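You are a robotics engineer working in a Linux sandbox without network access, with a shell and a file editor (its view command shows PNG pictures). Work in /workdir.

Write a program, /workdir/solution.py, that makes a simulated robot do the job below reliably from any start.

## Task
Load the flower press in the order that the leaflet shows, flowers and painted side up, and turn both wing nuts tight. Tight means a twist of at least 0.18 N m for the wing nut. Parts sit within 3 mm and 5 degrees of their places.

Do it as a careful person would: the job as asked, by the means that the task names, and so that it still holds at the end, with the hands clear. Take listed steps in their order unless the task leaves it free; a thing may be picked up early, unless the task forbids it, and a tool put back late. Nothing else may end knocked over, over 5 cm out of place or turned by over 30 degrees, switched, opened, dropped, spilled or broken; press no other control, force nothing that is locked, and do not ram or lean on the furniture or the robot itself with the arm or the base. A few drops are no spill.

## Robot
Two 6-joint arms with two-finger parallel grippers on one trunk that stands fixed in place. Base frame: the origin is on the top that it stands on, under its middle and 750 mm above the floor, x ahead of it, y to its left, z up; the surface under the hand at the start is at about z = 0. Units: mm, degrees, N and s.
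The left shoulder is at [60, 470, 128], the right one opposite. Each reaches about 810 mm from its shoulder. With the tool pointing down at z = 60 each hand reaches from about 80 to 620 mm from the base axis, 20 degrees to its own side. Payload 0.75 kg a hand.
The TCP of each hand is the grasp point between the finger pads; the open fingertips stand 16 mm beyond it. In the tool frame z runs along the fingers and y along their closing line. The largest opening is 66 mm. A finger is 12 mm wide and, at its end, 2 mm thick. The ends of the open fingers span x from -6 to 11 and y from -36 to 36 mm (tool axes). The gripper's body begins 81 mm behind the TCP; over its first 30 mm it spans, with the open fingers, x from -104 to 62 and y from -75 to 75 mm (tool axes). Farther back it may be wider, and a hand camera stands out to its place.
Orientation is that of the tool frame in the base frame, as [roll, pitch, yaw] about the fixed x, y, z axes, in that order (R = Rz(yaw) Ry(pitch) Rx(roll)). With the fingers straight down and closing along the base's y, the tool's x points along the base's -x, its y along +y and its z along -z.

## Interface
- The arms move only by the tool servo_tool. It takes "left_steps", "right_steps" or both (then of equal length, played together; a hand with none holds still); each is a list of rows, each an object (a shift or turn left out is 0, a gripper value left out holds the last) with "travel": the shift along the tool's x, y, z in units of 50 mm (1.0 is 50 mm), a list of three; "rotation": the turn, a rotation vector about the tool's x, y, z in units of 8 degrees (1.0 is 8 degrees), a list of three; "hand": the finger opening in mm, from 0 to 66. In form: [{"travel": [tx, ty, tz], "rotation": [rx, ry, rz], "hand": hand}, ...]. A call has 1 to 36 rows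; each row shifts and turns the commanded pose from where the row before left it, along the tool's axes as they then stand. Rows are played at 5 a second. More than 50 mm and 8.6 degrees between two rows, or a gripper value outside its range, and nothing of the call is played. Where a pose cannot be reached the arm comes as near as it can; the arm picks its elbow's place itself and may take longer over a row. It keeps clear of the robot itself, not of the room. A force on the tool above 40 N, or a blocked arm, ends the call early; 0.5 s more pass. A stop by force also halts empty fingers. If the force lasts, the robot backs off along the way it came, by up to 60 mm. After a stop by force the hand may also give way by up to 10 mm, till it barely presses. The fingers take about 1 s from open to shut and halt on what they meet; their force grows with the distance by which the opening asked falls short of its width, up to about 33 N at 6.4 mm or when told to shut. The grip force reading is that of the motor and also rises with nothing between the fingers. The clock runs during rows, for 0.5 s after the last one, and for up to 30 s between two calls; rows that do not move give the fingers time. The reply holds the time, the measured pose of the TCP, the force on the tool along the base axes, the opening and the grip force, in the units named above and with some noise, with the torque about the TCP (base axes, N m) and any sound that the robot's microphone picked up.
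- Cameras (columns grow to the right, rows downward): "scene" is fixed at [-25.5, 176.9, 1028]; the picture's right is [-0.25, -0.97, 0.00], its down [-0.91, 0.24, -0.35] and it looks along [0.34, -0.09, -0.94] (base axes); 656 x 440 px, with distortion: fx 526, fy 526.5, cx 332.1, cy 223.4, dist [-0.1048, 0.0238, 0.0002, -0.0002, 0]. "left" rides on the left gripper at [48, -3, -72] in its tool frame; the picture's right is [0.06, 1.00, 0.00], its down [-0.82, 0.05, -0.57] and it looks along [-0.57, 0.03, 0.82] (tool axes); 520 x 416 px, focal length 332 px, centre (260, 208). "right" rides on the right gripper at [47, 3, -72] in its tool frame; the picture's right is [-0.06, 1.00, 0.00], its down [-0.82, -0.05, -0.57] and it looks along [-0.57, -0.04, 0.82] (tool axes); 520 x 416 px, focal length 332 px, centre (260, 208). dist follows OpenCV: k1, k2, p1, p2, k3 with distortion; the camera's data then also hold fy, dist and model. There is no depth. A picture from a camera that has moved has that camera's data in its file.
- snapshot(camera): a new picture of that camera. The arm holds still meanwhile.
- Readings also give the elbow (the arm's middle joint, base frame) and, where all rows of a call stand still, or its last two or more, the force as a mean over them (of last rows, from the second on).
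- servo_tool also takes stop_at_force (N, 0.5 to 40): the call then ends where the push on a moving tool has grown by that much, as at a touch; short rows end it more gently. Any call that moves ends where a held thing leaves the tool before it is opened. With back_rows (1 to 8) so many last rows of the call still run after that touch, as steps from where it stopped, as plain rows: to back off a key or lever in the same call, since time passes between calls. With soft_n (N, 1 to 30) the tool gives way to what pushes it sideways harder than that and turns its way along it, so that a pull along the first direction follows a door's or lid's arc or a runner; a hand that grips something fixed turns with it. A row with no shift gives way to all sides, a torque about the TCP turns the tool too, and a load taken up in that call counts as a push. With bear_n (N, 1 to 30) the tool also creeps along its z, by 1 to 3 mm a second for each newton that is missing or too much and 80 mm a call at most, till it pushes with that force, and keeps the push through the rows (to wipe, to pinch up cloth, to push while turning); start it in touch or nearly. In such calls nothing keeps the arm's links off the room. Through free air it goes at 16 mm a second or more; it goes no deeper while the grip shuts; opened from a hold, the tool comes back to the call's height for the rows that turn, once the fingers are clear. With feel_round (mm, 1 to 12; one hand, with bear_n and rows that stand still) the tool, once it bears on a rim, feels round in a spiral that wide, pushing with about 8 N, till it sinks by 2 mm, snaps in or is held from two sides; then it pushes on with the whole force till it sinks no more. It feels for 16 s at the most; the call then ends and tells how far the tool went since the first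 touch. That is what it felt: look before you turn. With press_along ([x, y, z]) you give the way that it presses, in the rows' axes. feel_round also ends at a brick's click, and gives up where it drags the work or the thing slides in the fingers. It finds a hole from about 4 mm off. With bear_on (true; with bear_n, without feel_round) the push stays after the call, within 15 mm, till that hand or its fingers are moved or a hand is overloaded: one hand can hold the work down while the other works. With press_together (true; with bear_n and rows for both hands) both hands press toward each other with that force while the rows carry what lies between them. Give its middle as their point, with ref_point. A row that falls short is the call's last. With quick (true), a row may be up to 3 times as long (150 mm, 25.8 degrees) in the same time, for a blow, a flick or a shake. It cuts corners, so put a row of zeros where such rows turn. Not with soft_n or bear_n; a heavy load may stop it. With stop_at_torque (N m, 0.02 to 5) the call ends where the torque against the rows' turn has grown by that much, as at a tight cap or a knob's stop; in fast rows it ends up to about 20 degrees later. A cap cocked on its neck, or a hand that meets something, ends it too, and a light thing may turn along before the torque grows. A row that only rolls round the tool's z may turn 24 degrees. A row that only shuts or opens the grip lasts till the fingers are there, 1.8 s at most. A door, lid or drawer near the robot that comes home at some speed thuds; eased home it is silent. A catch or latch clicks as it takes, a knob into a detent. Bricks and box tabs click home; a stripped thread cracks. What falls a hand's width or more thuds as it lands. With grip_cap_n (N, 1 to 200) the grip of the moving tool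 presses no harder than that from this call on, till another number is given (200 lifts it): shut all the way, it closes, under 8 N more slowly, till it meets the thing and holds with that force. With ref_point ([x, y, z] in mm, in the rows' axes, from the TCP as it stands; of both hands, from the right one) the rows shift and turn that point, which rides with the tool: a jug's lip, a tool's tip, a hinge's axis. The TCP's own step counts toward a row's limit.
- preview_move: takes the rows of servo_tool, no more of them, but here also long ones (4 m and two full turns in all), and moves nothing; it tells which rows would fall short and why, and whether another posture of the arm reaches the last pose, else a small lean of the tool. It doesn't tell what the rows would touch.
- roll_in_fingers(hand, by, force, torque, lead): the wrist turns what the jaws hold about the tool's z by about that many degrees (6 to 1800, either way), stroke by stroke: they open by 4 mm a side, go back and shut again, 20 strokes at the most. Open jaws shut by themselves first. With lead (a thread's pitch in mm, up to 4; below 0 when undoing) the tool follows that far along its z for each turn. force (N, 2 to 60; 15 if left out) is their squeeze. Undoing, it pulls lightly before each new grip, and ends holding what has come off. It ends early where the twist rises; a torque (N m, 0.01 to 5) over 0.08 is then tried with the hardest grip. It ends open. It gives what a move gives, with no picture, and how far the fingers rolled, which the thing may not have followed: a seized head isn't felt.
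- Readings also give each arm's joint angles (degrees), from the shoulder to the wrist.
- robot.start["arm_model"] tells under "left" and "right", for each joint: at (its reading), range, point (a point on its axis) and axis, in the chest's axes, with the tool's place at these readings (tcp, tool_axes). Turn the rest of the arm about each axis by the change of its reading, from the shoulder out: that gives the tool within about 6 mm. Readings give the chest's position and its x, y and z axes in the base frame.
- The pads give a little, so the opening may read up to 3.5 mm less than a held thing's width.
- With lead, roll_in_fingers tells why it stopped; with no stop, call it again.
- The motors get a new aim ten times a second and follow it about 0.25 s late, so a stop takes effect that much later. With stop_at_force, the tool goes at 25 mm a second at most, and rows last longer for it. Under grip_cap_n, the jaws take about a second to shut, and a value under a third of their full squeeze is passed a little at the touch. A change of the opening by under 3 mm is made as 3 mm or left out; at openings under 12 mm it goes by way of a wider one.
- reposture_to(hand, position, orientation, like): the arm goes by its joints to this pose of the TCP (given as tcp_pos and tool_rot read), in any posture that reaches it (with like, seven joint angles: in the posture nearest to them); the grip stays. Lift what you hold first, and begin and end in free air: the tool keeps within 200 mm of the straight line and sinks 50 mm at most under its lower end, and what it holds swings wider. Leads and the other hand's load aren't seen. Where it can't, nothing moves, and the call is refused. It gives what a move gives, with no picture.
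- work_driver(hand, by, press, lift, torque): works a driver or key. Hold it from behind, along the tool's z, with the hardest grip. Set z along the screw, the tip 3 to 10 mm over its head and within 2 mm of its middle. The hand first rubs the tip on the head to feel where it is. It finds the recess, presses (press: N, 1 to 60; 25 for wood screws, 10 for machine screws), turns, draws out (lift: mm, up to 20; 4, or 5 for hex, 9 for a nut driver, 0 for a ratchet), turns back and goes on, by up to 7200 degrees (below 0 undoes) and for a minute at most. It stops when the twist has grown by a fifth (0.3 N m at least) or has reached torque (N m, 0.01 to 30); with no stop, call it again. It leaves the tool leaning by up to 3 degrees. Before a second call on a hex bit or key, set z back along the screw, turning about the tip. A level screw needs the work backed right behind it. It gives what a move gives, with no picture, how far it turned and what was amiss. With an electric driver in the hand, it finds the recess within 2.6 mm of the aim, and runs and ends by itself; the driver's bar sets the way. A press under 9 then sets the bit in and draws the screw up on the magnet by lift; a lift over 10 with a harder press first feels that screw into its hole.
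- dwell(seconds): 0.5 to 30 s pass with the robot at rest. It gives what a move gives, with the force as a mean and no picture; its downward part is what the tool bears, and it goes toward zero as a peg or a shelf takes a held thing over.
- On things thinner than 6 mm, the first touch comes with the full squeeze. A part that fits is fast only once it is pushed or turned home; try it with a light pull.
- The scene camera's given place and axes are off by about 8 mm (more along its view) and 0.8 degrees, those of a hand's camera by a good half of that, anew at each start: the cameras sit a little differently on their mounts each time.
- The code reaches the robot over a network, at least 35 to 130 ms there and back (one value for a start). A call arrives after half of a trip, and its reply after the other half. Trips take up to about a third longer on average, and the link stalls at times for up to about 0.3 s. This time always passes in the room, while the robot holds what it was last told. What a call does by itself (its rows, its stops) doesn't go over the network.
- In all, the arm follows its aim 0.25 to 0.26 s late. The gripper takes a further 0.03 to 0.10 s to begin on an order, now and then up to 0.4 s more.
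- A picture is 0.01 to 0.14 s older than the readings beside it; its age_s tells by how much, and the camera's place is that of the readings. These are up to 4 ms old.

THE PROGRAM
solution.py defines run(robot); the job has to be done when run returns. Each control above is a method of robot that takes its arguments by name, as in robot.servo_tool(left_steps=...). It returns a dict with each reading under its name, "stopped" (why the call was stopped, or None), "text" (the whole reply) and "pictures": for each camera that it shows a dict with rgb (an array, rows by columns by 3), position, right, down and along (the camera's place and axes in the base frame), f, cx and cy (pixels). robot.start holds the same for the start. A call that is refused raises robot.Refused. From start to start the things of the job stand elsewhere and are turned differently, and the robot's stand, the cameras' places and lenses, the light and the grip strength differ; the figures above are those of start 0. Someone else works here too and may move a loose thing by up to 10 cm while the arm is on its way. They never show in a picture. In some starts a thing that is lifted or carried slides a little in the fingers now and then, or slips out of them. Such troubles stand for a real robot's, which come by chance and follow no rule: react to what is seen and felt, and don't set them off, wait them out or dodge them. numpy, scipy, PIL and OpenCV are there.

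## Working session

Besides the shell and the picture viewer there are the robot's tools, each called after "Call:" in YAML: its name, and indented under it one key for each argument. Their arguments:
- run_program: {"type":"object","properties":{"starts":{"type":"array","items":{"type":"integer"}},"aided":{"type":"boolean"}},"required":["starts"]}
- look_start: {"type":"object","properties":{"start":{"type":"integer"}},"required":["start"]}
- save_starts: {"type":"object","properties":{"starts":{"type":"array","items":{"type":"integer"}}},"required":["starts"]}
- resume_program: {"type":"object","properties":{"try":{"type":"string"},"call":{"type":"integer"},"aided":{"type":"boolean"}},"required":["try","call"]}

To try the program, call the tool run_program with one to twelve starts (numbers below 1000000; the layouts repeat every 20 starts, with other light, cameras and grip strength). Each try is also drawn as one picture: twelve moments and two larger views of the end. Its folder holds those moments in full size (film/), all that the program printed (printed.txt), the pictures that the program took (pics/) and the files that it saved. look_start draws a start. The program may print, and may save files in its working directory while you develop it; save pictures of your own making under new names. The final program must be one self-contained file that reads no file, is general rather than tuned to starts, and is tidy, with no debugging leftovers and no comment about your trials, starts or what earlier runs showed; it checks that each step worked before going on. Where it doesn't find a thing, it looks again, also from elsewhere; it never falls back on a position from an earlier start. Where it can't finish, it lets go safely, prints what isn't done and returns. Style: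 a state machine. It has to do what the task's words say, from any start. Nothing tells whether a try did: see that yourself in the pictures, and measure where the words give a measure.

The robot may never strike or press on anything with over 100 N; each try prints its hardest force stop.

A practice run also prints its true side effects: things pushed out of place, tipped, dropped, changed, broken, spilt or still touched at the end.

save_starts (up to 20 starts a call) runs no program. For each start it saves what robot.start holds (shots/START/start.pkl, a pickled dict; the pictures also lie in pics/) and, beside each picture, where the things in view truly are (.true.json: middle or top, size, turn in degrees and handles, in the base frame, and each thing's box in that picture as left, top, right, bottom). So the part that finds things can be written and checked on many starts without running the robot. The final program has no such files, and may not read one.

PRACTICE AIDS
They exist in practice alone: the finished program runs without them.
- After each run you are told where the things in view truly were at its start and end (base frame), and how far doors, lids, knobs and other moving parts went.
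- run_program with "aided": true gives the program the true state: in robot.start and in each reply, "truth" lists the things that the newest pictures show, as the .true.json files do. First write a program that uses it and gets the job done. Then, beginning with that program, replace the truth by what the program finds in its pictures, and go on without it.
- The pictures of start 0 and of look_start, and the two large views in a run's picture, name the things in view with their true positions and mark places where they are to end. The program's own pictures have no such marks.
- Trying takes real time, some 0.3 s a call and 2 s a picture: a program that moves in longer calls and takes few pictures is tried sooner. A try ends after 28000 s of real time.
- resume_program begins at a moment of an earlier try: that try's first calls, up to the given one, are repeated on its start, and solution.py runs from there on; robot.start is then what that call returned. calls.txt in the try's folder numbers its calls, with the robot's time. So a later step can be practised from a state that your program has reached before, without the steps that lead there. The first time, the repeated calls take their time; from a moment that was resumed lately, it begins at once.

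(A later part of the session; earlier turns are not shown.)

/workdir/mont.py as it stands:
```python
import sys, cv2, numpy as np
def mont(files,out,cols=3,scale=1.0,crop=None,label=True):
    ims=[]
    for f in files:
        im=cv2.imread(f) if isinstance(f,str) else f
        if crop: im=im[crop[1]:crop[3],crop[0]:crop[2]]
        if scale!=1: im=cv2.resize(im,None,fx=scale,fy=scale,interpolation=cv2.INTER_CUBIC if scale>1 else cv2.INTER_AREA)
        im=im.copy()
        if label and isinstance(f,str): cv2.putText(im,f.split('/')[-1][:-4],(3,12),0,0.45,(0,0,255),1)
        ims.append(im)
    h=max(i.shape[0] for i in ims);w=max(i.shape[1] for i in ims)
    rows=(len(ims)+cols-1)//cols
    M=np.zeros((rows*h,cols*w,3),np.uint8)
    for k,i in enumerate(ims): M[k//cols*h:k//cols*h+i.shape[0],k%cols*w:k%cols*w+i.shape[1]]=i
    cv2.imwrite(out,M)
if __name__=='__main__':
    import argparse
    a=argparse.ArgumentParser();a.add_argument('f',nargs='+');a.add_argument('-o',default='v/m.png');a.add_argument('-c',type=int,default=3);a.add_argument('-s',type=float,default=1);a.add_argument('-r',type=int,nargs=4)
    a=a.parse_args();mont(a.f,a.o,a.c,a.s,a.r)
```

Call:
run_program:
  starts: [236,230,231,232,233,235,240,242,243,244,245,246]

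```text
start 236: the program ran to its end; ended at 1346 s after 748 calls; force stops 0; side effects: none; picture: runs/065_start236/film.png
truly, at the start (base frame, mm): flower press base middle [386.0, 17.0, 41.0], turned -155.0 degrees; corrugated card middle [244.0, 278.0, 16.0], turned -86.0 degrees; lavender blotter middle [395.0, -220.0, 16.0], turned -91.0 degrees; corrugated card middle [318.0, 282.0, 16.0], turned -87.0 degrees; fern blotter middle [245.0, -220.0, 16.0], turned -90.0 degrees; corrugated card middle [394.0, 286.0, 16.0], turned -88.0 degrees; daisy blotter middle [319.0, -220.0, 16.0], turned -89.0 degrees; corrugated card middle [468.0, 289.0, 16.0], turned -89.0 degrees; painted top board middle [469.0, -220.0, 19.0], turned -90.0 degrees; bobbin spacer middle [290.0, 411.0, 12.0], turned -87.0 degrees; washer middle [247.0, -350.0, 15.0], turned -90.0 degrees; bobbin spacer middle [344.0, 429.0, 12.0], turned 9.0 degrees; washer middle [302.0, -350.0, 15.0], turned -90.0 degrees; wing nut middle [360.0, -397.0, 9.0], turned 124.0 degrees; wing nut middle [425.0, -405.0, 6.0], turned -176.0 degrees; blotter tray middle [357.0, -255.0, 9.0], turned -90.0 degrees
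truly, at the end (base frame, mm): flower press base middle [384.0, 15.0, 41.0], turned -154.0 degrees; corrugated card middle [384.0, 14.0, 18.0], turned 26.0 degrees; lavender blotter middle [383.0, 15.0, 22.0], turned -154.0 degrees; corrugated card middle [383.0, 14.0, 26.0], turned 26.0 degrees; fern blotter middle [384.0, 15.0, 30.0], turned -154.0 degrees; corrugated card middle [384.0, 14.0, 34.0], turned 27.0 degrees; daisy blotter middle [384.0, 15.0, 38.0], turned -153.0 degrees; corrugated card middle [383.0, 13.0, 42.0], turned 26.0 degrees; painted top board middle [384.0, 15.0, 49.0], turned -154.0 degrees; bobbin spacer middle [444.0, 45.0, 60.0], turned 5.0 degrees; washer middle [322.0, -16.0, 68.0], turned -112.0 degrees; bobbin spacer middle [323.0, -15.0, 60.0], turned 90.0 degrees; washer middle [444.0, 45.0, 68.0], turned -86.0 degrees; wing nut middle [323.0, -15.0, 79.0], turned -102.0 degrees; wing nut middle [445.0, 45.0, 79.0], turned -97.0 degrees; blotter tray middle [356.0, -256.0, 9.0], turned -90.0 degrees
The card is in its place.
The lavender is in its place.
The card is in its place.
The fern is in its place.
The card is in its place.
The daisy is in its place.
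The card is in its place.
The board is in its place.
The spacer is in its place.
The spacer is in its place.
The washer is in its place.
The washer is in its place.
The nut is in its place.
The nut is in its place.
The near nut is tight: the wrist reads 0.42 N m.
The far nut is tight: the wrist reads 0.57 N m.
The near nut is tight: the wrist reads 0.66 N m.
The press is loaded and tight.

start 230: the program ran to its end; ended at 1193 s after 681 calls; force stops 0; side effects: none; picture: runs/065_start230/film.png
truly, at the start (base frame, mm): flower press base middle [295.0, -10.0, 41.0], turned -177.0 degrees; corrugated card middle [233.0, 228.0, 16.0], turned -94.0 degrees; lavender blotter middle [395.0, -320.0, 16.0], turned -91.0 degrees; corrugated card middle [307.0, 221.0, 16.0], turned -95.0 degrees; fern blotter middle [245.0, -320.0, 16.0], turned -90.0 degrees; corrugated card middle [383.0, 213.0, 16.0], turned -96.0 degrees; daisy blotter middle [319.0, -320.0, 16.0], turned -89.0 degrees; corrugated card middle [456.0, 206.0, 16.0], turned -97.0 degrees; painted top board middle [469.0, -320.0, 19.0], turned -90.0 degrees; bobbin spacer middle [298.0, 352.0, 12.0], turned -96.0 degrees; washer middle [247.0, -450.0, 15.0], turned -90.0 degrees; bobbin spacer middle [388.0, 370.0, 12.0], turned -41.0 degrees; washer middle [302.0, -450.0, 15.0], turned -90.0 degrees; wing nut middle [377.0, -448.0, 15.0], turned -10.0 degrees; wing nut middle [609.0, -418.0, 6.0], turned 148.0 degrees; card tray middle [348.0, 252.0, 7.0], turned -96.0 degrees
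truly, at the end (base frame, mm): flower press base middle [298.0, -11.0, 41.0], turned -177.0 degrees; corrugated card middle [299.0, -11.0, 18.0], turned 3.0 degrees; lavender blotter middle [298.0, -10.0, 22.0], turned -177.0 degrees; corrugated card middle [298.0, -10.0, 26.0], turned 3.0 degrees; fern blotter middle [299.0, -10.0, 30.0], turned -177.0 degrees; corrugated card middle [299.0, -11.0, 34.0], turned 3.0 degrees; daisy blotter middle [298.0, -10.0, 38.0], turned -177.0 degrees; corrugated card middle [299.0, -11.0, 42.0], turned 3.0 degrees; painted top board middle [298.0, -11.0, 49.0], turned -177.0 degrees; bobbin spacer middle [230.0, -15.0, 60.0], turned -20.0 degrees; washer middle [365.0, -7.0, 68.0], turned -151.0 degrees; bobbin spacer middle [365.0, -7.0, 60.0], turned 71.0 degrees; washer middle [230.0, -16.0, 68.0], turned -92.0 degrees; wing nut middle [230.0, -15.0, 79.0], turned -119.0 degrees; wing nut middle [366.0, -7.0, 79.0], turned -113.0 degrees; card tray middle [348.0, 253.0, 7.0], turned -95.0 degrees
The card is in its place.
The lavender is in its place.
The card is in its place.
The fern is in its place.
The card is in its place.
The daisy is in its place.
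The card is in its place.
The board is in its place.
The spacer is in its place.
The spacer is in its place.
The washer is in its place.
The washer is in its place.
The nut is in its place.
The nut is in its place.
The near nut is tight: the wrist reads 0.47 N m.
The far nut is tight: the wrist reads 0.49 N m.
The near nut is tight: the wrist reads 0.50 N m.
The press is loaded and tight.

start 231: the program ran to its end; ended at 1405 s after 777 calls; force stops 0; side effects: none; picture: runs/065_start231/film.png
truly, at the start (base frame, mm): flower press base middle [269.0, 21.0, 41.0], turned 122.0 degrees; corrugated card middle [216.0, 313.0, 16.0], turned -93.0 degrees; lavender blotter middle [395.0, -220.0, 16.0], turned -91.0 degrees; corrugated card middle [290.0, 307.0, 16.0], turned -94.0 degrees; fern blotter middle [245.0, -220.0, 16.0], turned -90.0 degrees; corrugated card middle [365.0, 301.0, 16.0], turned -95.0 degrees; daisy blotter middle [319.0, -220.0, 16.0], turned -89.0 degrees; corrugated card middle [439.0, 295.0, 16.0], turned -96.0 degrees; painted top board middle [469.0, -220.0, 19.0], turned -90.0 degrees; bobbin spacer middle [340.0, 448.0, 12.0], turned 4.0 degrees; washer middle [247.0, -350.0, 15.0], turned -90.0 degrees; bobbin spacer middle [293.0, 501.0, 7.0], turned 178.0 degrees; washer middle [302.0, -350.0, 15.0], turned -90.0 degrees; wing nut middle [400.0, -400.0, 7.0], turned 180.0 degrees; wing nut middle [420.0, -464.0, 7.0], turned -171.0 degrees; card tray middle [330.0, 339.0, 7.0], turned -95.0 degrees
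truly, at the end (base frame, mm): flower press base middle [267.0, 17.0, 41.0], turned 122.0 degrees; corrugated card middle [266.0, 16.0, 18.0], turned -58.0 degrees; lavender blotter middle [267.0, 16.0, 22.0], turned 122.0 degrees; corrugated card middle [266.0, 16.0, 26.0], turned -58.0 degrees; fern blotter middle [268.0, 16.0, 30.0], turned 122.0 degrees; corrugated card middle [266.0, 16.0, 34.0], turned -58.0 degrees; daisy blotter middle [267.0, 17.0, 38.0], turned 122.0 degrees; corrugated card middle [267.0, 16.0, 42.0], turned -58.0 degrees; painted top board middle [266.0, 17.0, 49.0], turned 121.0 degrees; bobbin spacer middle [230.0, 75.0, 60.0], turned -43.0 degrees; washer middle [303.0, -40.0, 68.0], turned 126.0 degrees; bobbin spacer middle [302.0, -41.0, 60.0], turned -171.0 degrees; washer middle [230.0, 74.0, 68.0], turned -170.0 degrees; wing nut middle [231.0, 75.0, 79.0], turned -177.0 degrees; wing nut middle [303.0, -41.0, 79.0], turned -172.0 degrees; blotter tray middle [358.0, -258.0, 9.0], turned -89.0 degrees
The card is in its place.
The lavender is in its place.
The card is in its place.
The fern is in its place.
The card is in its place.
The daisy is in its place.
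The card is in its place.
The board is in its place.
The spacer is in its place.
The spacer is in its place.
The washer is in its place.
The washer is in its place.
The nut is in its place.
The nut is in its place.
The near nut is tight: the wrist reads 0.47 N m.
The far nut is tight: the wrist reads 0.46 N m.
The near nut is tight: the wrist reads 0.52 N m.
The press is loaded and tight.

start 232: the program ran to its end; ended at 1411 s after 774 calls; force stops 0; side effects: none; picture: runs/065_start232/film.png
truly, at the start (base frame, mm): flower press base middle [350.0, 10.0, 41.0], turned 46.0 degrees; corrugated card middle [229.0, 277.0, 16.0], turned -97.0 degrees; lavender blotter middle [395.0, -320.0, 16.0], turned -91.0 degrees; corrugated card middle [303.0, 267.0, 16.0], turned -98.0 degrees; fern blotter middle [245.0, -320.0, 16.0], turned -90.0 degrees; corrugated card middle [378.0, 256.0, 16.0], turned -99.0 degrees; daisy blotter middle [319.0, -320.0, 16.0], turned -89.0 degrees; corrugated card middle [451.0, 246.0, 16.0], turned -100.0 degrees; painted top board middle [469.0, -320.0, 19.0], turned -90.0 degrees; bobbin spacer middle [299.0, 399.0, 12.0], turned -98.0 degrees; washer middle [247.0, -450.0, 15.0], turned -90.0 degrees; bobbin spacer middle [341.0, 380.0, 12.0], turned -121.0 degrees; washer middle [302.0, -450.0, 15.0], turned -90.0 degrees; wing nut middle [344.0, -503.0, 12.0], turned -112.0 degrees; wing nut middle [539.0, -329.0, 7.0], turned -64.0 degrees; blotter tray middle [357.0, -355.0, 9.0], turned -90.0 degrees
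truly, at the end (base frame, mm): flower press base middle [347.0, 8.0, 41.0], turned 46.0 degrees; corrugated card middle [347.0, 7.0, 18.0], turned 46.0 degrees; lavender blotter middle [347.0, 9.0, 22.0], turned -134.0 degrees; corrugated card middle [348.0, 8.0, 26.0], turned 46.0 degrees; fern blotter middle [347.0, 9.0, 30.0], turned -134.0 degrees; corrugated card middle [347.0, 7.0, 34.0], turned 46.0 degrees; daisy blotter middle [347.0, 9.0, 38.0], turned -134.0 degrees; corrugated card middle [346.0, 7.0, 42.0], turned 46.0 degrees; painted top board middle [347.0, 7.0, 49.0], turned -135.0 degrees; bobbin spacer middle [313.0, -461.0, 14.0], turned -35.0 degrees; washer middle [394.0, 56.0, 55.0], turned 21.0 degrees; bobbin spacer middle [300.0, -41.0, 60.0], turned -68.0 degrees; washer middle [300.0, -41.0, 68.0], turned -25.0 degrees; wing nut middle [394.0, 56.0, 79.0], turned 136.0 degrees; wing nut middle [300.0, -41.0, 79.0], turned -79.0 degrees; card tray middle [345.0, 297.0, 7.0], turned -98.0 degrees
The card is in its place.
The lavender is in its place.
The card is in its place.
The fern is in its place.
The card is in its place.
The daisy is in its place.
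The card is in its place.
The board is in its place.
The spacer is in its place.
The spacer is in its place.
fit_part: the washer sits askew in the fingers
The washer is in its place.
The washer is in its place.
The nut is in its place.
The nut is in its place.
The near nut is tight: the wrist reads 0.44 N m.
The far nut is tight: the wrist reads 0.73 N m.
The near nut is tight: the wrist reads 0.59 N m.
The press is loaded and tight.

start 233: the program ran to its end; ended at 1524 s after 828 calls; force stops 0; side effects: none; picture: runs/065_start233/film.png
truly, at the start (base frame, mm): flower press base middle [339.0, 128.0, 41.0], turned 20.0 degrees; corrugated card middle [245.0, 320.0, 16.0], turned -89.0 degrees; lavender blotter middle [395.0, -220.0, 16.0], turned -91.0 degrees; corrugated card middle [319.0, 320.0, 16.0], turned -89.0 degrees; fern blotter middle [245.0, -220.0, 16.0], turned -90.0 degrees; corrugated card middle [395.0, 320.0, 16.0], turned -91.0 degrees; daisy blotter middle [319.0, -220.0, 16.0], turned -89.0 degrees; corrugated card middle [469.0, 320.0, 16.0], turned -91.0 degrees; painted top board middle [469.0, -220.0, 19.0], turned -90.0 degrees; bobbin spacer middle [297.0, 450.0, 12.0], turned -90.0 degrees; washer middle [247.0, -350.0, 15.0], turned -90.0 degrees; bobbin spacer middle [374.0, 500.0, 7.0], turned -114.0 degrees; washer middle [302.0, -350.0, 15.0], turned -90.0 degrees; wing nut middle [396.0, -340.0, 12.0], turned -171.0 degrees; wing nut middle [607.0, -357.0, 6.0], turned -57.0 degrees; blotter tray middle [357.0, -255.0, 9.0], turned -90.0 degrees
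truly, at the end (base frame, mm): flower press base middle [333.0, 122.0, 41.0], turned 20.0 degrees; corrugated card middle [334.0, 121.0, 18.0], turned 20.0 degrees; lavender blotter middle [333.0, 123.0, 22.0], turned -160.0 degrees; corrugated card middle [334.0, 122.0, 26.0], turned 19.0 degrees; fern blotter middle [333.0, 121.0, 30.0], turned -160.0 degrees; corrugated card middle [333.0, 121.0, 34.0], turned 20.0 degrees; daisy blotter middle [333.0, 121.0, 38.0], turned -160.0 degrees; corrugated card middle [332.0, 121.0, 42.0], turned 19.0 degrees; painted top board middle [333.0, 121.0, 49.0], turned -161.0 degrees; bobbin spacer middle [396.0, 144.0, 60.0], turned -65.0 degrees; washer middle [268.0, 99.0, 68.0], turned -142.0 degrees; bobbin spacer middle [269.0, 99.0, 60.0], turned -1.0 degrees; washer middle [396.0, 145.0, 68.0], turned -94.0 degrees; wing nut middle [397.0, 145.0, 79.0], turned -107.0 degrees; wing nut middle [269.0, 99.0, 79.0], turned -111.0 degrees; blotter tray middle [357.0, -256.0, 9.0], turned -90.0 degrees
The card is in its place.
The lavender is in its place.
The card is in its place.
The fern is in its place.
The card is in its place.
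The daisy is in its place.
The card is in its place.
The board is in its place.
The spacer is in its place.
The spacer is in its place.
The washer is in its place.
The washer is in its place.
fit_nut: the nut sits askew in the fingers
The nut is in its place.
The nut is in its place.
The near nut is tight: the wrist reads 0.57 N m.
The far nut is tight: the wrist reads 0.50 N m.
The near nut is tight: the wrist reads 0.64 N m.
The press is loaded and tight.

start 235: the program ran to its end; ended at 1494 s after 770 calls; force stops 0; side effects: none; picture: runs/065_start235/film.png
truly, at the start (base frame, mm): flower press base middle [391.0, -31.0, 41.0], turned -24.0 degrees; corrugated card middle [245.0, 220.0, 16.0], turned -89.0 degrees; lavender blotter middle [391.0, -325.0, 16.0], turned -88.0 degrees; corrugated card middle [319.0, 220.0, 16.0], turned -90.0 degrees; fern blotter middle [241.0, -333.0, 16.0], turned -87.0 degrees; corrugated card middle [395.0, 220.0, 16.0], turned -91.0 degrees; daisy blotter middle [315.0, -329.0, 16.0], turned -86.0 degrees; corrugated card middle [469.0, 220.0, 16.0], turned -92.0 degrees; painted top board middle [465.0, -321.0, 19.0], turned -87.0 degrees; bobbin spacer middle [345.0, 402.0, 7.0], turned -113.0 degrees; washer middle [250.0, -463.0, 15.0], turned -87.0 degrees; bobbin spacer middle [414.0, 400.0, 7.0], turned 70.0 degrees; washer middle [305.0, -460.0, 15.0], turned -87.0 degrees; wing nut middle [360.0, -455.0, 12.0], turned 111.0 degrees; wing nut middle [490.0, -468.0, 12.0], turned 3.0 degrees; card tray middle [357.0, 255.0, 7.0], turned -90.0 degrees
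truly, at the end (base frame, mm): flower press base middle [391.0, -29.0, 41.0], turned -24.0 degrees; corrugated card middle [390.0, -29.0, 18.0], turned -24.0 degrees; lavender blotter middle [389.0, -29.0, 22.0], turned 156.0 degrees; corrugated card middle [390.0, -30.0, 26.0], turned -24.0 degrees; fern blotter middle [391.0, -29.0, 30.0], turned 156.0 degrees; corrugated card middle [389.0, -30.0, 34.0], turned -24.0 degrees; daisy blotter middle [389.0, -29.0, 38.0], turned 155.0 degrees; corrugated card middle [389.0, -30.0, 42.0], turned -24.0 degrees; painted top board middle [390.0, -29.0, 49.0], turned 155.0 degrees; bobbin spacer middle [328.0, -1.0, 60.0], turned -48.0 degrees; washer middle [328.0, -1.0, 68.0], turned 176.0 degrees; bobbin spacer middle [452.0, -57.0, 60.0], turned 133.0 degrees; washer middle [452.0, -57.0, 68.0], turned -137.0 degrees; wing nut middle [328.0, -2.0, 79.0], turned -152.0 degrees; wing nut middle [453.0, -57.0, 79.0], turned -141.0 degrees; card tray middle [359.0, 258.0, 7.0], turned -91.0 degrees
The card is in its place.
The lavender is in its place.
The card is in its place.
The fern is in its place.
The card is in its place.
The daisy is in its place.
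The card is in its place.
The board is in its place.
The spacer is in its place.
The spacer is in its place.
The washer is in its place.
The washer is in its place.
The nut is in its place.
The nut is in its place.
The near nut is tight: the wrist reads 0.51 N m.
The far nut is tight: the wrist reads 0.51 N m.
The near nut is tight: the wrist reads 0.63 N m.
The press is loaded and tight.

start 240: the program ran to its end; ended at 1301 s after 731 calls; force stops 0; side effects: none; picture: runs/065_start240/film.png
truly, at the start (base frame, mm): flower press base middle [343.0, -36.0, 41.0], turned 4.0 degrees; corrugated card middle [241.0, 291.0, 16.0], turned -84.0 degrees; lavender blotter middle [395.0, -220.0, 16.0], turned -91.0 degrees; corrugated card middle [315.0, 297.0, 16.0], turned -85.0 degrees; fern blotter middle [245.0, -220.0, 16.0], turned -90.0 degrees; corrugated card middle [391.0, 304.0, 16.0], turned -86.0 degrees; daisy blotter middle [319.0, -220.0, 16.0], turned -89.0 degrees; corrugated card middle [464.0, 310.0, 16.0], turned -87.0 degrees; painted top board middle [469.0, -220.0, 19.0], turned -90.0 degrees; bobbin spacer middle [344.0, 447.0, 12.0], turned -91.0 degrees; washer middle [247.0, -350.0, 15.0], turned -90.0 degrees; bobbin spacer middle [390.0, 429.0, 12.0], turned 105.0 degrees; washer middle [302.0, -350.0, 15.0], turned -90.0 degrees; wing nut middle [356.0, -377.0, 12.0], turned -28.0 degrees; wing nut middle [549.0, -217.0, 6.0], turned 83.0 degrees; blotter tray middle [357.0, -255.0, 9.0], turned -90.0 degrees
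truly, at the end (base frame, mm): flower press base middle [342.0, -39.0, 41.0], turned 4.0 degrees; corrugated card middle [342.0, -40.0, 18.0], turned 4.0 degrees; lavender blotter middle [342.0, -38.0, 22.0], turned -176.0 degrees; corrugated card middle [342.0, -40.0, 26.0], turned 5.0 degrees; fern blotter middle [341.0, -40.0, 30.0], turned -175.0 degrees; corrugated card middle [342.0, -39.0, 34.0], turned 4.0 degrees; daisy blotter middle [342.0, -39.0, 38.0], turned -176.0 degrees; corrugated card middle [342.0, -40.0, 42.0], turned 4.0 degrees; painted top board middle [342.0, -40.0, 49.0], turned -176.0 degrees; bobbin spacer middle [274.0, -44.0, 60.0], turned -40.0 degrees; washer middle [409.0, -34.0, 68.0], turned -155.0 degrees; bobbin spacer middle [409.0, -35.0, 60.0], turned 129.0 degrees; washer middle [273.0, -45.0, 68.0], turned -110.0 degrees; wing nut middle [274.0, -44.0, 79.0], turned -119.0 degrees; wing nut middle [410.0, -34.0, 79.0], turned -109.0 degrees; blotter tray middle [357.0, -258.0, 9.0], turned -90.0 degrees
The card is in its place.
The lavender is in its place.
The card is in its place.
The fern is in its place.
The card is in its place.
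The daisy is in its place.
The card is in its place.
The board is in its place.
The spacer is in its place.
The spacer is in its place.
The washer is in its place.
The washer is in its place.
The nut is in its place.
The nut is in its place.
The near nut is tight: the wrist reads 0.49 N m.
The far nut is tight: the wrist reads 0.43 N m.
The near nut is tight: the wrist reads 0.57 N m.
The press is loaded and tight.

start 242: the program ran to its end; ended at 1337 s after 739 calls; force stops 0; side effects: none; picture: runs/065_start242/film.png
truly, at the start (base frame, mm): flower press base middle [304.0, 21.0, 41.0], turned -134.0 degrees; corrugated card middle [245.0, 320.0, 16.0], turned -89.0 degrees; lavender blotter middle [395.0, -220.0, 16.0], turned -91.0 degrees; corrugated card middle [319.0, 320.0, 16.0], turned -89.0 degrees; fern blotter middle [245.0, -220.0, 16.0], turned -90.0 degrees; corrugated card middle [395.0, 320.0, 16.0], turned -91.0 degrees; daisy blotter middle [319.0, -220.0, 16.0], turned -89.0 degrees; corrugated card middle [469.0, 320.0, 16.0], turned -91.0 degrees; painted top board middle [469.0, -220.0, 19.0], turned -90.0 degrees; bobbin spacer middle [297.0, 450.0, 12.0], turned -90.0 degrees; washer middle [247.0, -350.0, 15.0], turned -90.0 degrees; bobbin spacer middle [429.0, 502.0, 7.0], turned -131.0 degrees; washer middle [302.0, -350.0, 15.0], turned -90.0 degrees; wing nut middle [406.0, -367.0, 12.0], turned 71.0 degrees; wing nut middle [509.0, -419.0, 6.0], turned -5.0 degrees; blotter tray middle [357.0, -255.0, 9.0], turned -90.0 degrees
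truly, at the end (base frame, mm): flower press base middle [299.0, 11.0, 41.0], turned -133.0 degrees; corrugated card middle [300.0, 11.0, 18.0], turned 47.0 degrees; lavender blotter middle [299.0, 12.0, 22.0], turned -133.0 degrees; corrugated card middle [300.0, 11.0, 26.0], turned 47.0 degrees; fern blotter middle [299.0, 12.0, 30.0], turned -133.0 degrees; corrugated card middle [299.0, 11.0, 34.0], turned 47.0 degrees; daisy blotter middle [299.0, 12.0, 38.0], turned -133.0 degrees; corrugated card middle [299.0, 10.0, 42.0], turned 47.0 degrees; painted top board middle [299.0, 11.0, 49.0], turned -134.0 degrees; bobbin spacer middle [345.0, 60.0, 60.0], turned -20.0 degrees; washer middle [252.0, -39.0, 68.0], turned -139.0 degrees; bobbin spacer middle [252.0, -38.0, 60.0], turned -4.0 degrees; washer middle [345.0, 60.0, 68.0], turned 11.0 degrees; wing nut middle [345.0, 60.0, 79.0], turned -69.0 degrees; wing nut middle [252.0, -39.0, 79.0], turned -78.0 degrees; blotter tray middle [356.0, -256.0, 9.0], turned -90.0 degrees
The card is in its place.
The lavender is in its place.
The card is in its place.
The fern is in its place.
The card is in its place.
The daisy is in its place.
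The card is in its place.
The board is in its place.
The spacer is in its place.
The spacer is in its place.
The washer is in its place.
The washer is in its place.
The nut is in its place.
The nut is in its place.
The near nut is tight: the wrist reads 0.48 N m.
The far nut is tight: the wrist reads 0.45 N m.
The near nut is tight: the wrist reads 0.56 N m.
The press is loaded and tight.

start 243: the program ran to its end; ended at 1331 s after 714 calls; force stops 0; side effects: none; picture: runs/065_start243/film.png
truly, at the start (base frame, mm): flower press base middle [294.0, -68.0, 41.0], turned 74.0 degrees; corrugated card middle [245.0, 220.0, 16.0], turned -89.0 degrees; lavender blotter middle [395.0, -320.0, 16.0], turned -91.0 degrees; corrugated card middle [319.0, 220.0, 16.0], turned -90.0 degrees; fern blotter middle [245.0, -320.0, 16.0], turned -90.0 degrees; corrugated card middle [395.0, 220.0, 16.0], turned -91.0 degrees; daisy blotter middle [319.0, -320.0, 16.0], turned -89.0 degrees; corrugated card middle [469.0, 220.0, 16.0], turned -92.0 degrees; painted top board middle [469.0, -320.0, 19.0], turned -90.0 degrees; bobbin spacer middle [465.0, 400.0, 7.0], turned -47.0 degrees; washer middle [247.0, -450.0, 15.0], turned -90.0 degrees; bobbin spacer middle [386.0, 370.0, 12.0], turned -90.0 degrees; washer middle [302.0, -450.0, 15.0], turned -90.0 degrees; wing nut middle [340.0, -445.0, 12.0], turned 135.0 degrees; wing nut middle [533.0, -335.0, 6.0], turned 9.0 degrees; blotter tray middle [357.0, -355.0, 9.0], turned -90.0 degrees
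truly, at the end (base frame, mm): flower press base middle [288.0, -60.0, 41.0], turned 75.0 degrees; corrugated card middle [288.0, -61.0, 18.0], turned 75.0 degrees; lavender blotter middle [287.0, -60.0, 22.0], turned -105.0 degrees; corrugated card middle [288.0, -62.0, 26.0], turned 75.0 degrees; fern blotter middle [287.0, -61.0, 30.0], turned -105.0 degrees; corrugated card middle [288.0, -62.0, 34.0], turned 74.0 degrees; daisy blotter middle [287.0, -61.0, 38.0], turned -106.0 degrees; corrugated card middle [287.0, -61.0, 42.0], turned 75.0 degrees; painted top board middle [288.0, -61.0, 49.0], turned -106.0 degrees; bobbin spacer middle [269.0, -127.0, 60.0], turned 99.0 degrees; washer middle [270.0, -127.0, 68.0], turned 47.0 degrees; bobbin spacer middle [305.0, 4.0, 60.0], turned 115.0 degrees; washer middle [305.0, 4.0, 68.0], turned -24.0 degrees; wing nut middle [270.0, -126.0, 79.0], turned -43.0 degrees; wing nut middle [305.0, 5.0, 79.0], turned -34.0 degrees; card tray middle [358.0, 258.0, 7.0], turned -89.0 degrees
The card is in its place.
The lavender is in its place.
The card is in its place.
The fern is in its place.
The card is in its place.
The daisy is in its place.
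The card is in its place.
The board is in its place.
The spacer is in its place.
The spacer is in its place.
The washer is in its place.
The washer is in its place.
The nut is in its place.
The nut is in its place.
The near nut is tight: the wrist reads 0.44 N m.
The far nut is tight: the wrist reads 0.44 N m.
The near nut is tight: the wrist reads 0.46 N m.
The press is loaded and tight.

start 244: the program ran to its end; ended at 1435 s after 762 calls; force stops 0; side effects: none; picture: runs/065_start244/film.png
truly, at the start (base frame, mm): flower press base middle [277.0, 19.0, 41.0], turned -30.0 degrees; corrugated card middle [247.0, 286.0, 16.0], turned -86.0 degrees; lavender blotter middle [392.0, -258.0, 16.0], turned -91.0 degrees; corrugated card middle [321.0, 289.0, 16.0], turned -87.0 degrees; fern blotter middle [242.0, -258.0, 16.0], turned -90.0 degrees; corrugated card middle [397.0, 292.0, 16.0], turned -88.0 degrees; daisy blotter middle [316.0, -258.0, 16.0], turned -89.0 degrees; corrugated card middle [470.0, 296.0, 16.0], turned -89.0 degrees; painted top board middle [466.0, -257.0, 19.0], turned -90.0 degrees; bobbin spacer middle [293.0, 418.0, 12.0], turned -88.0 degrees; washer middle [245.0, -388.0, 15.0], turned -90.0 degrees; bobbin spacer middle [377.0, 435.0, 12.0], turned 113.0 degrees; washer middle [300.0, -388.0, 15.0], turned -90.0 degrees; wing nut middle [402.0, -389.0, 12.0], turned -28.0 degrees; wing nut middle [551.0, -210.0, 6.0], turned 99.0 degrees; card tray middle [357.0, 326.0, 7.0], turned -88.0 degrees
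truly, at the end (base frame, mm): flower press base middle [270.0, 15.0, 41.0], turned -30.0 degrees; corrugated card middle [271.0, 13.0, 18.0], turned -30.0 degrees; lavender blotter middle [271.0, 15.0, 22.0], turned 150.0 degrees; corrugated card middle [271.0, 14.0, 26.0], turned -30.0 degrees; fern blotter middle [271.0, 15.0, 30.0], turned 150.0 degrees; corrugated card middle [271.0, 15.0, 34.0], turned -30.0 degrees; daisy blotter middle [269.0, 15.0, 38.0], turned 150.0 degrees; corrugated card middle [270.0, 14.0, 42.0], turned -30.0 degrees; painted top board middle [270.0, 14.0, 49.0], turned 149.0 degrees; bobbin spacer middle [328.0, -19.0, 60.0], turned -7.0 degrees; washer middle [329.0, -19.0, 68.0], turned 140.0 degrees; bobbin spacer middle [211.0, 47.0, 60.0], turned 172.0 degrees; washer middle [211.0, 48.0, 68.0], turned -145.0 degrees; wing nut middle [211.0, 49.0, 79.0], turned -150.0 degrees; wing nut middle [329.0, -19.0, 79.0], turned -142.0 degrees; blotter tray middle [355.0, -294.0, 9.0], turned -90.0 degrees
The card is in its place.
The lavender is in its place.
The card is in its place.
fit_part: the right arm was stopped while lining up
The fern is in its place.
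The card is in its place.
The daisy is in its place.
The card is in its place.
The board is in its place.
The spacer is in its place.
The spacer is in its place.
The washer is in its place.
The washer is in its place.
The nut is in its place.
The nut is in its place.
The near nut is tight: the wrist reads 0.44 N m.
The far nut is tight: the wrist reads 0.44 N m.
The near nut is tight: the wrist reads 0.50 N m.
The press is loaded and tight.

start 245: the program ran to its end; ended at 1191 s after 682 calls; force stops 0; side effects: none; picture: runs/065_start245/film.png
truly, at the start (base frame, mm): flower press base middle [285.0, 87.0, 41.0], turned -153.0 degrees; corrugated card middle [229.0, 323.0, 16.0], turned -92.0 degrees; lavender blotter middle [395.0, -220.0, 16.0], turned -91.0 degrees; corrugated card middle [303.0, 318.0, 16.0], turned -93.0 degrees; fern blotter middle [245.0, -220.0, 16.0], turned -90.0 degrees; corrugated card middle [379.0, 313.0, 16.0], turned -94.0 degrees; daisy blotter middle [319.0, -220.0, 16.0], turned -89.0 degrees; corrugated card middle [453.0, 308.0, 16.0], turned -95.0 degrees; painted top board middle [469.0, -220.0, 19.0], turned -90.0 degrees; bobbin spacer middle [290.0, 449.0, 12.0], turned -94.0 degrees; bobbin spacer middle [401.0, 465.0, 12.0], turned -4.0 degrees; washer middle [302.0, -350.0, 15.0], turned -90.0 degrees; wing nut middle [377.0, -348.0, 15.0], turned -10.0 degrees; wing nut middle [466.0, -346.0, 12.0], turned -90.0 degrees; card tray middle [343.0, 350.0, 7.0], turned -94.0 degrees; blotter tray middle [357.0, -255.0, 9.0], turned -90.0 degrees
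truly, at the end (base frame, mm): flower press base middle [283.0, 81.0, 41.0], turned -152.0 degrees; corrugated card middle [283.0, 81.0, 18.0], turned 28.0 degrees; lavender blotter middle [283.0, 82.0, 22.0], turned -152.0 degrees; corrugated card middle [281.0, 82.0, 26.0], turned 28.0 degrees; fern blotter middle [283.0, 82.0, 30.0], turned -152.0 degrees; corrugated card middle [284.0, 81.0, 34.0], turned 28.0 degrees; daisy blotter middle [282.0, 82.0, 38.0], turned -152.0 degrees; corrugated card middle [284.0, 81.0, 42.0], turned 28.0 degrees; painted top board middle [283.0, 82.0, 49.0], turned -153.0 degrees; bobbin spacer middle [223.0, 50.0, 60.0], turned -63.0 degrees; washer middle [342.0, 112.0, 68.0], turned -133.0 degrees; bobbin spacer middle [343.0, 112.0, 60.0], turned -42.0 degrees; washer middle [223.0, 50.0, 68.0], turned -87.0 degrees; wing nut middle [222.0, 50.0, 79.0], turned -92.0 degrees; wing nut middle [343.0, 113.0, 79.0], turned -83.0 degrees; blotter tray middle [357.0, -257.0, 9.0], turned -90.0 degrees
The card is in its place.
The lavender is in its place.
The card is in its place.
The fern is in its place.
The card is in its place.
The daisy is in its place.
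The card is in its place.
The board is in its place.
The spacer is in its place.
The spacer is in its place.
The washer is in its place.
The washer is in its place.
The nut is in its place.
The nut is in its place.
The near nut is tight: the wrist reads 0.44 N m.
The far nut is tight: the wrist reads 0.44 N m.
The near nut is tight: the wrist reads 0.51 N m.
The press is loaded and tight.

start 246: the program ran to its end; ended at 1267 s after 687 calls; force stops 0; side effects: none; picture: runs/065_start246/film.png
truly, at the start (base frame, mm): flower press base middle [274.0, 21.0, 41.0], turned -9.0 degrees; corrugated card middle [221.0, 338.0, 16.0], turned -90.0 degrees; lavender blotter middle [390.0, -215.0, 16.0], turned -93.0 degrees; corrugated card middle [295.0, 335.0, 16.0], turned -91.0 degrees; fern blotter middle [241.0, -211.0, 16.0], turned -92.0 degrees; corrugated card middle [371.0, 333.0, 16.0], turned -92.0 degrees; daisy blotter middle [315.0, -213.0, 16.0], turned -91.0 degrees; corrugated card middle [445.0, 331.0, 16.0], turned -93.0 degrees; painted top board middle [464.0, -217.0, 19.0], turned -92.0 degrees; bobbin spacer middle [336.0, 476.0, 12.0], turned 67.0 degrees; bobbin spacer middle [379.0, 490.0, 12.0], turned 179.0 degrees; wing nut middle [369.0, -342.0, 15.0], turned -12.0 degrees; wing nut middle [556.0, -272.0, 6.0], turned -34.0 degrees; blotter tray middle [352.0, -249.0, 9.0], turned -92.0 degrees; card tray middle [334.0, 369.0, 7.0], turned -92.0 degrees; press leaflet middle [627.0, 52.0, 133.0], turned -90.0 degrees
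truly, at the end (base frame, mm): flower press base middle [271.0, -3.0, 41.0], turned -4.0 degrees; corrugated card middle [272.0, -4.0, 18.0], turned -3.0 degrees; lavender blotter middle [272.0, -3.0, 22.0], turned 177.0 degrees; corrugated card middle [272.0, -4.0, 26.0], turned -3.0 degrees; fern blotter middle [271.0, -3.0, 30.0], turned 177.0 degrees; corrugated card middle [272.0, -4.0, 34.0], turned -3.0 degrees; daisy blotter middle [272.0, -3.0, 38.0], turned 177.0 degrees; corrugated card middle [271.0, -4.0, 42.0], turned -3.0 degrees; painted top board middle [271.0, -3.0, 49.0], turned 175.0 degrees; bobbin spacer middle [338.0, -8.0, 60.0], turned 63.0 degrees; washer middle [203.0, 1.0, 68.0], turned -165.0 degrees; bobbin spacer middle [203.0, 2.0, 60.0], turned -101.0 degrees; washer middle [338.0, -8.0, 68.0], turned -114.0 degrees; wing nut middle [203.0, 1.0, 79.0], turned -124.0 degrees; wing nut middle [339.0, -8.0, 79.0], turned -124.0 degrees; blotter tray middle [352.0, -250.0, 9.0], turned -92.0 degrees
The card is in its place.
The lavender is in its place.
The card is in its place.
The fern is in its place.
The card is in its place.
The daisy is in its place.
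The card is in its place.
The board is in its place.
The spacer is in its place.
The spacer is in its place.
The washer is in its place.
The washer is in its place.
The nut is in its place.
The nut is in its place.
The near nut is tight: the wrist reads 0.47 N m.
The far nut is tight: the wrist reads 0.48 N m.
The near nut is tight: the wrist reads 0.49 N m.
The press is loaded and tight.
```

```bash
cd /workdir; cmp solution.py old/solution_064.py && echo same; cat pn.py; cat src/f_plates.py; sed -n 1,12p runs/065_start232/calls.txt; ls runs/065_start232
```

```text
same
"""pn.py DIR t0 t1 : snapshots (call, time, png) of a clean run"""
import glob,sys
def snaps(d):
    calls=[l.split() for l in open(d+'/calls.txt')]
    idx=[(int(c[0]),float(c[1])) for c in calls if c[3]=='snapshot']
    ps=sorted(glob.glob(d+'/pics/*.png'),key=lambda p:int(p.split('/')[-1].split('_')[0]))
    return [(i,t,p) for (i,t),p in zip(idx,ps[len(ps)-len(idx):])]
if __name__=='__main__':
    for i,t,p in snaps(sys.argv[1]):
        if float(sys.argv[2])<t<float(sys.argv[3]): print(i,t,p)

    # Onto the bolts

    def place(self, kind, end):
        """The pose that a part is to have on top of what the press holds so far."""
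        return self.bolt(end, self.stack + self.covered[end < 0] + THICKNESS[kind])

    def in_fingers(self, hand, kind, held, spread):
        """The pose in the tool's frame of a part that was last seen held in this pose."""
        if not hand.holds:
            raise Trouble(f"the {kind} has slipped out")
        fit = hand.look().held(kind, held, spread)
        self.hook("grasp", hand, round(fit.share, 2), fit.count, fit.pose[:3, 3], hand.opening)
        if not fit.good(0.5, 20):
            raise Trouble(f"the {kind} sits askew in the fingers")
        return fit.pose

    def thread(self, hand, kind, held, end=0):
        """Brings a held part down over the bolt at one end (1 or -1), or a plate over both (0)."""
        height = BOLT_TOP + THICKNESS[kind]
        holes = [0 * X] if end else [X * HOLE_X, -X * HOLE_X]
        spread = (0.7, 0.7, 4, 0.7, 3, 0.1) if end else (3, 0.7, 4, 0.5, 3, 0.7)
        shakes, bias = STIR if end else TREMBLE, 1.0 if kind == "washer" else 0.5
        hand.travel(self.bolt(end, height + 22 - BASE_TOP) @ inv(frame(UPSIDE_DOWN, held[:3, 3])), height=110, rest=2)
        for x, y in ((0, 0), (0, 0), (1.2, 0), (-1.2, 0), (0, 1), (0, -1), (2.2, 0), (-2.2, 0)):
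            held = self.in_fingers(hand, kind, held, spread)
            about = rotvec(frame(UPSIDE_DOWN) @ held)
            level = frame(UPSIDE_DOWN @ rot(about * [0, 0.7 * (abs(about[1]) > 6), 1]), held[:3, 3])
            on_tips = self.watch(hand) @ shift(end * HOLE_X + bias + x, y, height - BASE_TOP) @ inv(level)
            hand.hover(hand.over(on_tips, 11), (1.0, 1.0, 5), 0 if end else 1.2, rounds=6)
            self.hook("hover", hand, on_tips, held)
            hand.approach(on_tips[2, 3] + 4)
            self.hook("near", hand, (on_tips - hand.pose)[2, 3])
            for push in (5, 7, 9):
                left = (hand.pose - on_tips)[2, 3]
                stalled = kind == "washer" and push > 5 and left > -2.4
                if left > (-5 if end else -8) and hand.holds and not stalled:
                    hand.sink(max(0, left) + push, len(shakes), shakes)
                    self.hook("sunk", hand, (on_tips - hand.pose)[2, 3], hand.link.reply[hand.side + "_wrist_force"])
            if not hand.holds:
                raise Trouble(f"the {kind} has slipped out")
            spread = (2, 0.7, 4, 0.7, 12, 0.1) if end else (3, 0.7, 4, 3, 3, 0.7)
            fit = hand.look().held(kind, held, spread)
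            sunk = height - apply(hand.pose @ fit.pose, holes)[:, 2]
            self.hook("end", hand, on_tips, sunk, fit)
            if fit.good(0.55, 20) and 3.5 < sunk.min() < (11 if kind == "nut" else 30):
                return on_tips
            hand.sink(min(0, (hand.pose - on_tips)[2, 3]) - 16)
        raise Trouble(f"the {kind} does not go onto the bolts")

    def release(self, hand, on_tips, end):
        """Lowers a part along the bolts till it nears its place or the fingertips near the stack, lets go and rises."""
        top = BASE_TOP + self.stack
        way = min(BOLT_TOP - top - self.covered[end < 0] - 1, on_tips[2, 3] - TIP_Z - top + (-1 if end else 1))
        low = shift(z=-way) @ on_tips
        hand.move(low, step=8)
        hand.let_go(36 if end else OPEN)
        hand.move(shift(z=TRAVEL_Z - low[2, 3]) @ low, rest=2)

    def push_home(self, hand, kind, end):
        """Presses a part that hangs on the bolts down, with the fingertips astride the bolt or in the plate's middle."""
        top = self.place(kind, end)
        pose = pointing_down(top[:3, 3] + Z * (1 + TIP_Z), heading(top)) @ shift(-TIP_X)
        above = shift(z=BOLT_TOP + 14 + TIP_Z - pose[2, 3]) @ pose
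        hand.travel(above, hand=13.0)
        hand.hover(above, (1.5, 1.2, 4))
        hand.move(pose, step=5)
        hand.sink(5)
        hand.back_out()

    def in_place(self, hand, kind, end):
        """Whether a plate or a ring is seen to lie in its place."""
        for distance, swing in ((0, 0), (220, 0), (240, -60)):
            pose = self.place(kind, end)
            if not distance:
                view = hand.look()
            elif end:
                view = hand.view_from(pose[:3, 3], swing * hand.sign, distance - 90, 25)
            else:
                view = hand.view_from(pose[:3, 3], (swing - 30) * hand.sign, distance)
            self.base_in(view, search=False)
            if view and (view.shows_ring if end else view.shows_plate)(kind, self.place(kind, end)):
                return True
        return False

    # Plates

    def is_loose(self, kind, pose):
        """Whether a plate in this pose is neither part of the press nor a picture on the leaflet."""
        place = self.place(kind, 0)
        return self.link.clear(pose[:3, 3], 0) and (apart(pose, place) > 28 or (pose - place)[2, 3] > 10
                                                    or abs(wrap(heading(pose) - heading(place), 180)) > 9)

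    def loose_plates(self, hand, kind):
        """Rough poses of loose plates of this kind: first those seen before, then what a new search finds."""
        for name in sorted((name for name in hand.things if name[0] == kind), key=lambda name: hand.things[name][0, 3]):
            yield hand.things.pop(name)
        for view in hand.sweep([(340, 290)], 330):
            yield from (fit.pose for fit in view.plates(kind, leaning=True) if self.is_loose(kind, fit.pose))

    def plate_grasp(self, kind, plate):
        """Where a plate lies, the tool pose that takes it by its long edges, and whether that is on the tray's rails."""
        if tilt(plate) < 2 and abs(plate[2, 3] - THICKNESS[kind] - RAIL_TOP) < 3:
            plate = levelled(plate, RAIL_TOP + THICKNESS[kind], heading(plate))
            return plate, plate @ frame(UPSIDE_DOWN, (TIP_X, 0, TRAY_FLOOR + TIP_Z - plate[2, 3])), True
        return plate, above_floor(plate @ frame(UPSIDE_DOWN, (TIP_X, 0, TIP_Z - THICKNESS[kind] - 3)), 58, -1.0), False

    def pick_plate(self, hand, kind):
        """Takes a plate by its long edges; returns its pose in the tool's frame, or None if the hand finds none."""
        for rough in self.loose_plates(hand, kind):
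            rough = rough @ turn(Z, 180 * (abs(wrap(heading(rough) - hand.outward(rough[:3, 3]) + hand.sign * 70)) > 90))
            view = hand.view_from(rough[:3, 3], heading(rough), 200)
            if view is None:
                continue
            fit = view.locate(plate_outline(kind), rough, 8, 6)
            if not fit.good(0.85):
                fit = max(fit, view.leaning_plate(kind, rough), key=lambda fit: fit.count)
            self.hook("plate", hand, fit, rough, view, kind)
            plate, grasp, on_rails = self.plate_grasp(kind, fit.pose)
            if not (fit.good(0.7) and view.plate_kind(plate) == kind and self.is_loose(kind, plate)
                    and hand.reaches(shift(z=30) @ grasp)):
                continue
            if kind != "card" and view.clutter(fit.pose, 100, 24) < 0.5:
                raise Trouble(f"the {kind} lies face down")
            hand.travel(shift(z=30) @ grasp, height=0 if on_rails else TRAVEL_Z, step=25, rest=1)
            fit = hand.look().locate(plate_outline(kind), plate)
            self.hook("close", hand, fit, plate)
            if not fit.good(0.55) or apart(fit.pose, plate) > 6:
                continue
            if on_rails:
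                hand.hover(shift(z=1) @ grasp, (3, 2, 2), 1.0, rounds=3)
            else:
                hand.touch_down(grasp, 12, (3, 2, 5))
            held = inv(hand.pose) @ plate
            hand.take(kind, PLATE_WIDTH, 20)
            hand.move(hand.raised(grasp, TRAVEL_Z))
            return frame(UPSIDE_DOWN, held[:3, 3] * [1, 0, 1])
        return None

    # Spacers and washers

    def on_stack(self, point):
        """Whether a point lies over the plates of the press."""
        x, y, _ = abs(apply(inv(self.base), point))
        return x < PLATE_LENGTH / 2 and y < PLATE_WIDTH / 2

    def loose_rings(self, view, kind):
        """Rough places of the spacers or washers in a view that are not on a bolt, the clearest first."""
        fits = [fit for z, room in ((15, 40), (BASE_TOP + self.stack + THICKNESS[kind], 15)) for fit in view.rings(kind, z)
                if fit.good(0.55, 25) and self.on_stack(fit.pose[:3, 3]) == (z > 15)
                and min(apart(fit.pose, self.bolt(end)) for end in (1, -1)) > room]
        return [fit.pose[:3, 3] for fit in sorted(fits, key=lambda fit: -fit.share)]

    def find_ring(self, hand, kind):
        """The pose of a loose spacer or washer, measured from two sides, and a view of it from above."""
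        for view in hand.sweep([(320, 410), (450, 400), (320, 280)], 270, 20):
            for spot in self.loose_rings(view, kind):
                views = [hand.view_from(spot, hand.outward(spot), 170, pitch) for pitch in (-5, 20)]
                near = [rough.pose[:3, 3] for lower in (0, 10) if all(views)
                        for rough in views[1].rings(kind, spot[2] - lower)]
                fits = [triangulate(views, ring_outline(kind), shift(*place), (5, 5, 5, 1, 1, 0.1), (9, 6, 4, 3, 3))
                        for place in near if np.linalg.norm((place - spot)[:2]) < 15]
                fit = max(fits, key=lambda fit: fit.count, default=Fit(None))
                self.hook("ring", hand, fit, views, kind)
                if fit.good(0.75, 70):
                    return shift(*fit.pose[:3, 3]), views[1]
        return None, None

    def pick_ring(self, hand, kind):
        """Takes a spacer or a washer; returns its pose in the tool's frame, or None if the hand finds none."""
        ring, view = self.find_ring(hand, kind)
        if ring is None:
            return None
        radius, outward = RING_RADIUS[kind], hand.outward(ring[:3, 3])
        swing = min(range(-90, 91, 15),
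                    key=lambda swing: abs(swing) / 250 + view.crowding(ring @ flat(0, 0, -5, outward + swing), 2 * radius))
        floor = max(ring[2, 3] - (13 if kind == "spacer" else 8 if TRAY_RIM - 1 < ring[2, 3] < 25 else 2.5), -1.0)
        grasp = pointing_down((*ring[:2, 3], floor + TIP_Z), outward + swing) @ shift(-TIP_X)
        hand.travel(shift(z=30) @ grasp, height=grasp[2, 3] + 50, step=25, hand=2 * radius + 16)
        hand.touch_down(grasp, 21, (1.5, 2, 5))
        held = inv(hand.pose) @ ring
        hand.take(kind, 2 * radius)
        self.hook("gripped", hand, swing, held, hand.opening)
        hand.move(shift(z=25) @ grasp, step=10)
        return frame(UPSIDE_DOWN, held[:3, 3] * [1, 0, 1])
1 3.4 s servo_tool
2 5.8 s servo_tool
3 5.8 s snapshot
4 8.7 s servo_tool
5 8.8 s snapshot
6 12.5 s servo_tool
7 12.6 s snapshot
8 18.0 s servo_tool
9 18.1 s snapshot
10 21.9 s servo_tool
11 21.9 s snapshot
12 26.6 s servo_tool
calls.txt
film
film.png
pics
printed.txt
solution.py
```

View /workdir/runs/065_start232/film.png

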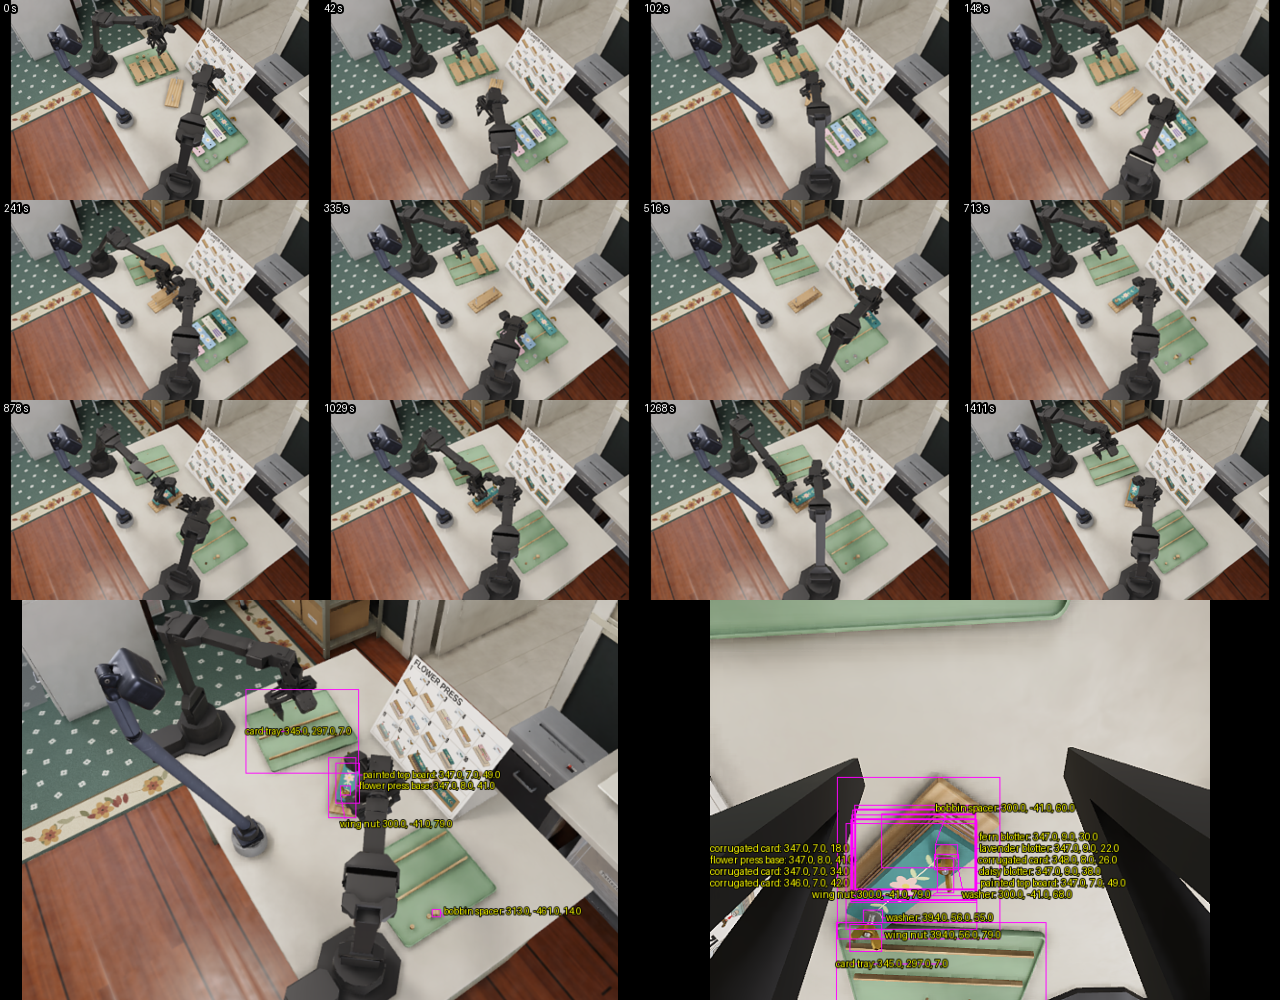

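```bash
cd /workdir; cmp solution.py runs/065_start232/solution.py && echo "solution.py is the tested file"; python3 pn.py runs/065_start232 625 745; python3 mont.py $(python3 pn.py runs/065_start232 625 745 | awk '{print $3}' | grep right | head -20) -c 5 -s 0.55 -o v/m.png
```

```text
solution.py is the tested file
324 632.7 runs/065_start232/pics/369_left.png
328 636.8 runs/065_start232/pics/373_left.png
331 644.2 runs/065_start232/pics/377_right.png
333 646.6 runs/065_start232/pics/379_right.png
335 648.9 runs/065_start232/pics/381_right.png
344 665.1 runs/065_start232/pics/390_right.png
345 665.2 runs/065_start232/pics/391_left.png
352 683.8 runs/065_start232/pics/399_right.png
354 686.0 runs/065_start232/pics/401_right.png
368 717.7 runs/065_start232/pics/416_right.png
370 720.4 runs/065_start232/pics/418_left.png
372 724.1 runs/065_start232/pics/420_left.png
374 727.0 runs/065_start232/pics/422_left.png
377 733.0 runs/065_start232/pics/425_right.png
379 735.6 runs/065_start232/pics/427_right.png
381 737.9 runs/065_start232/pics/429_right.png
```

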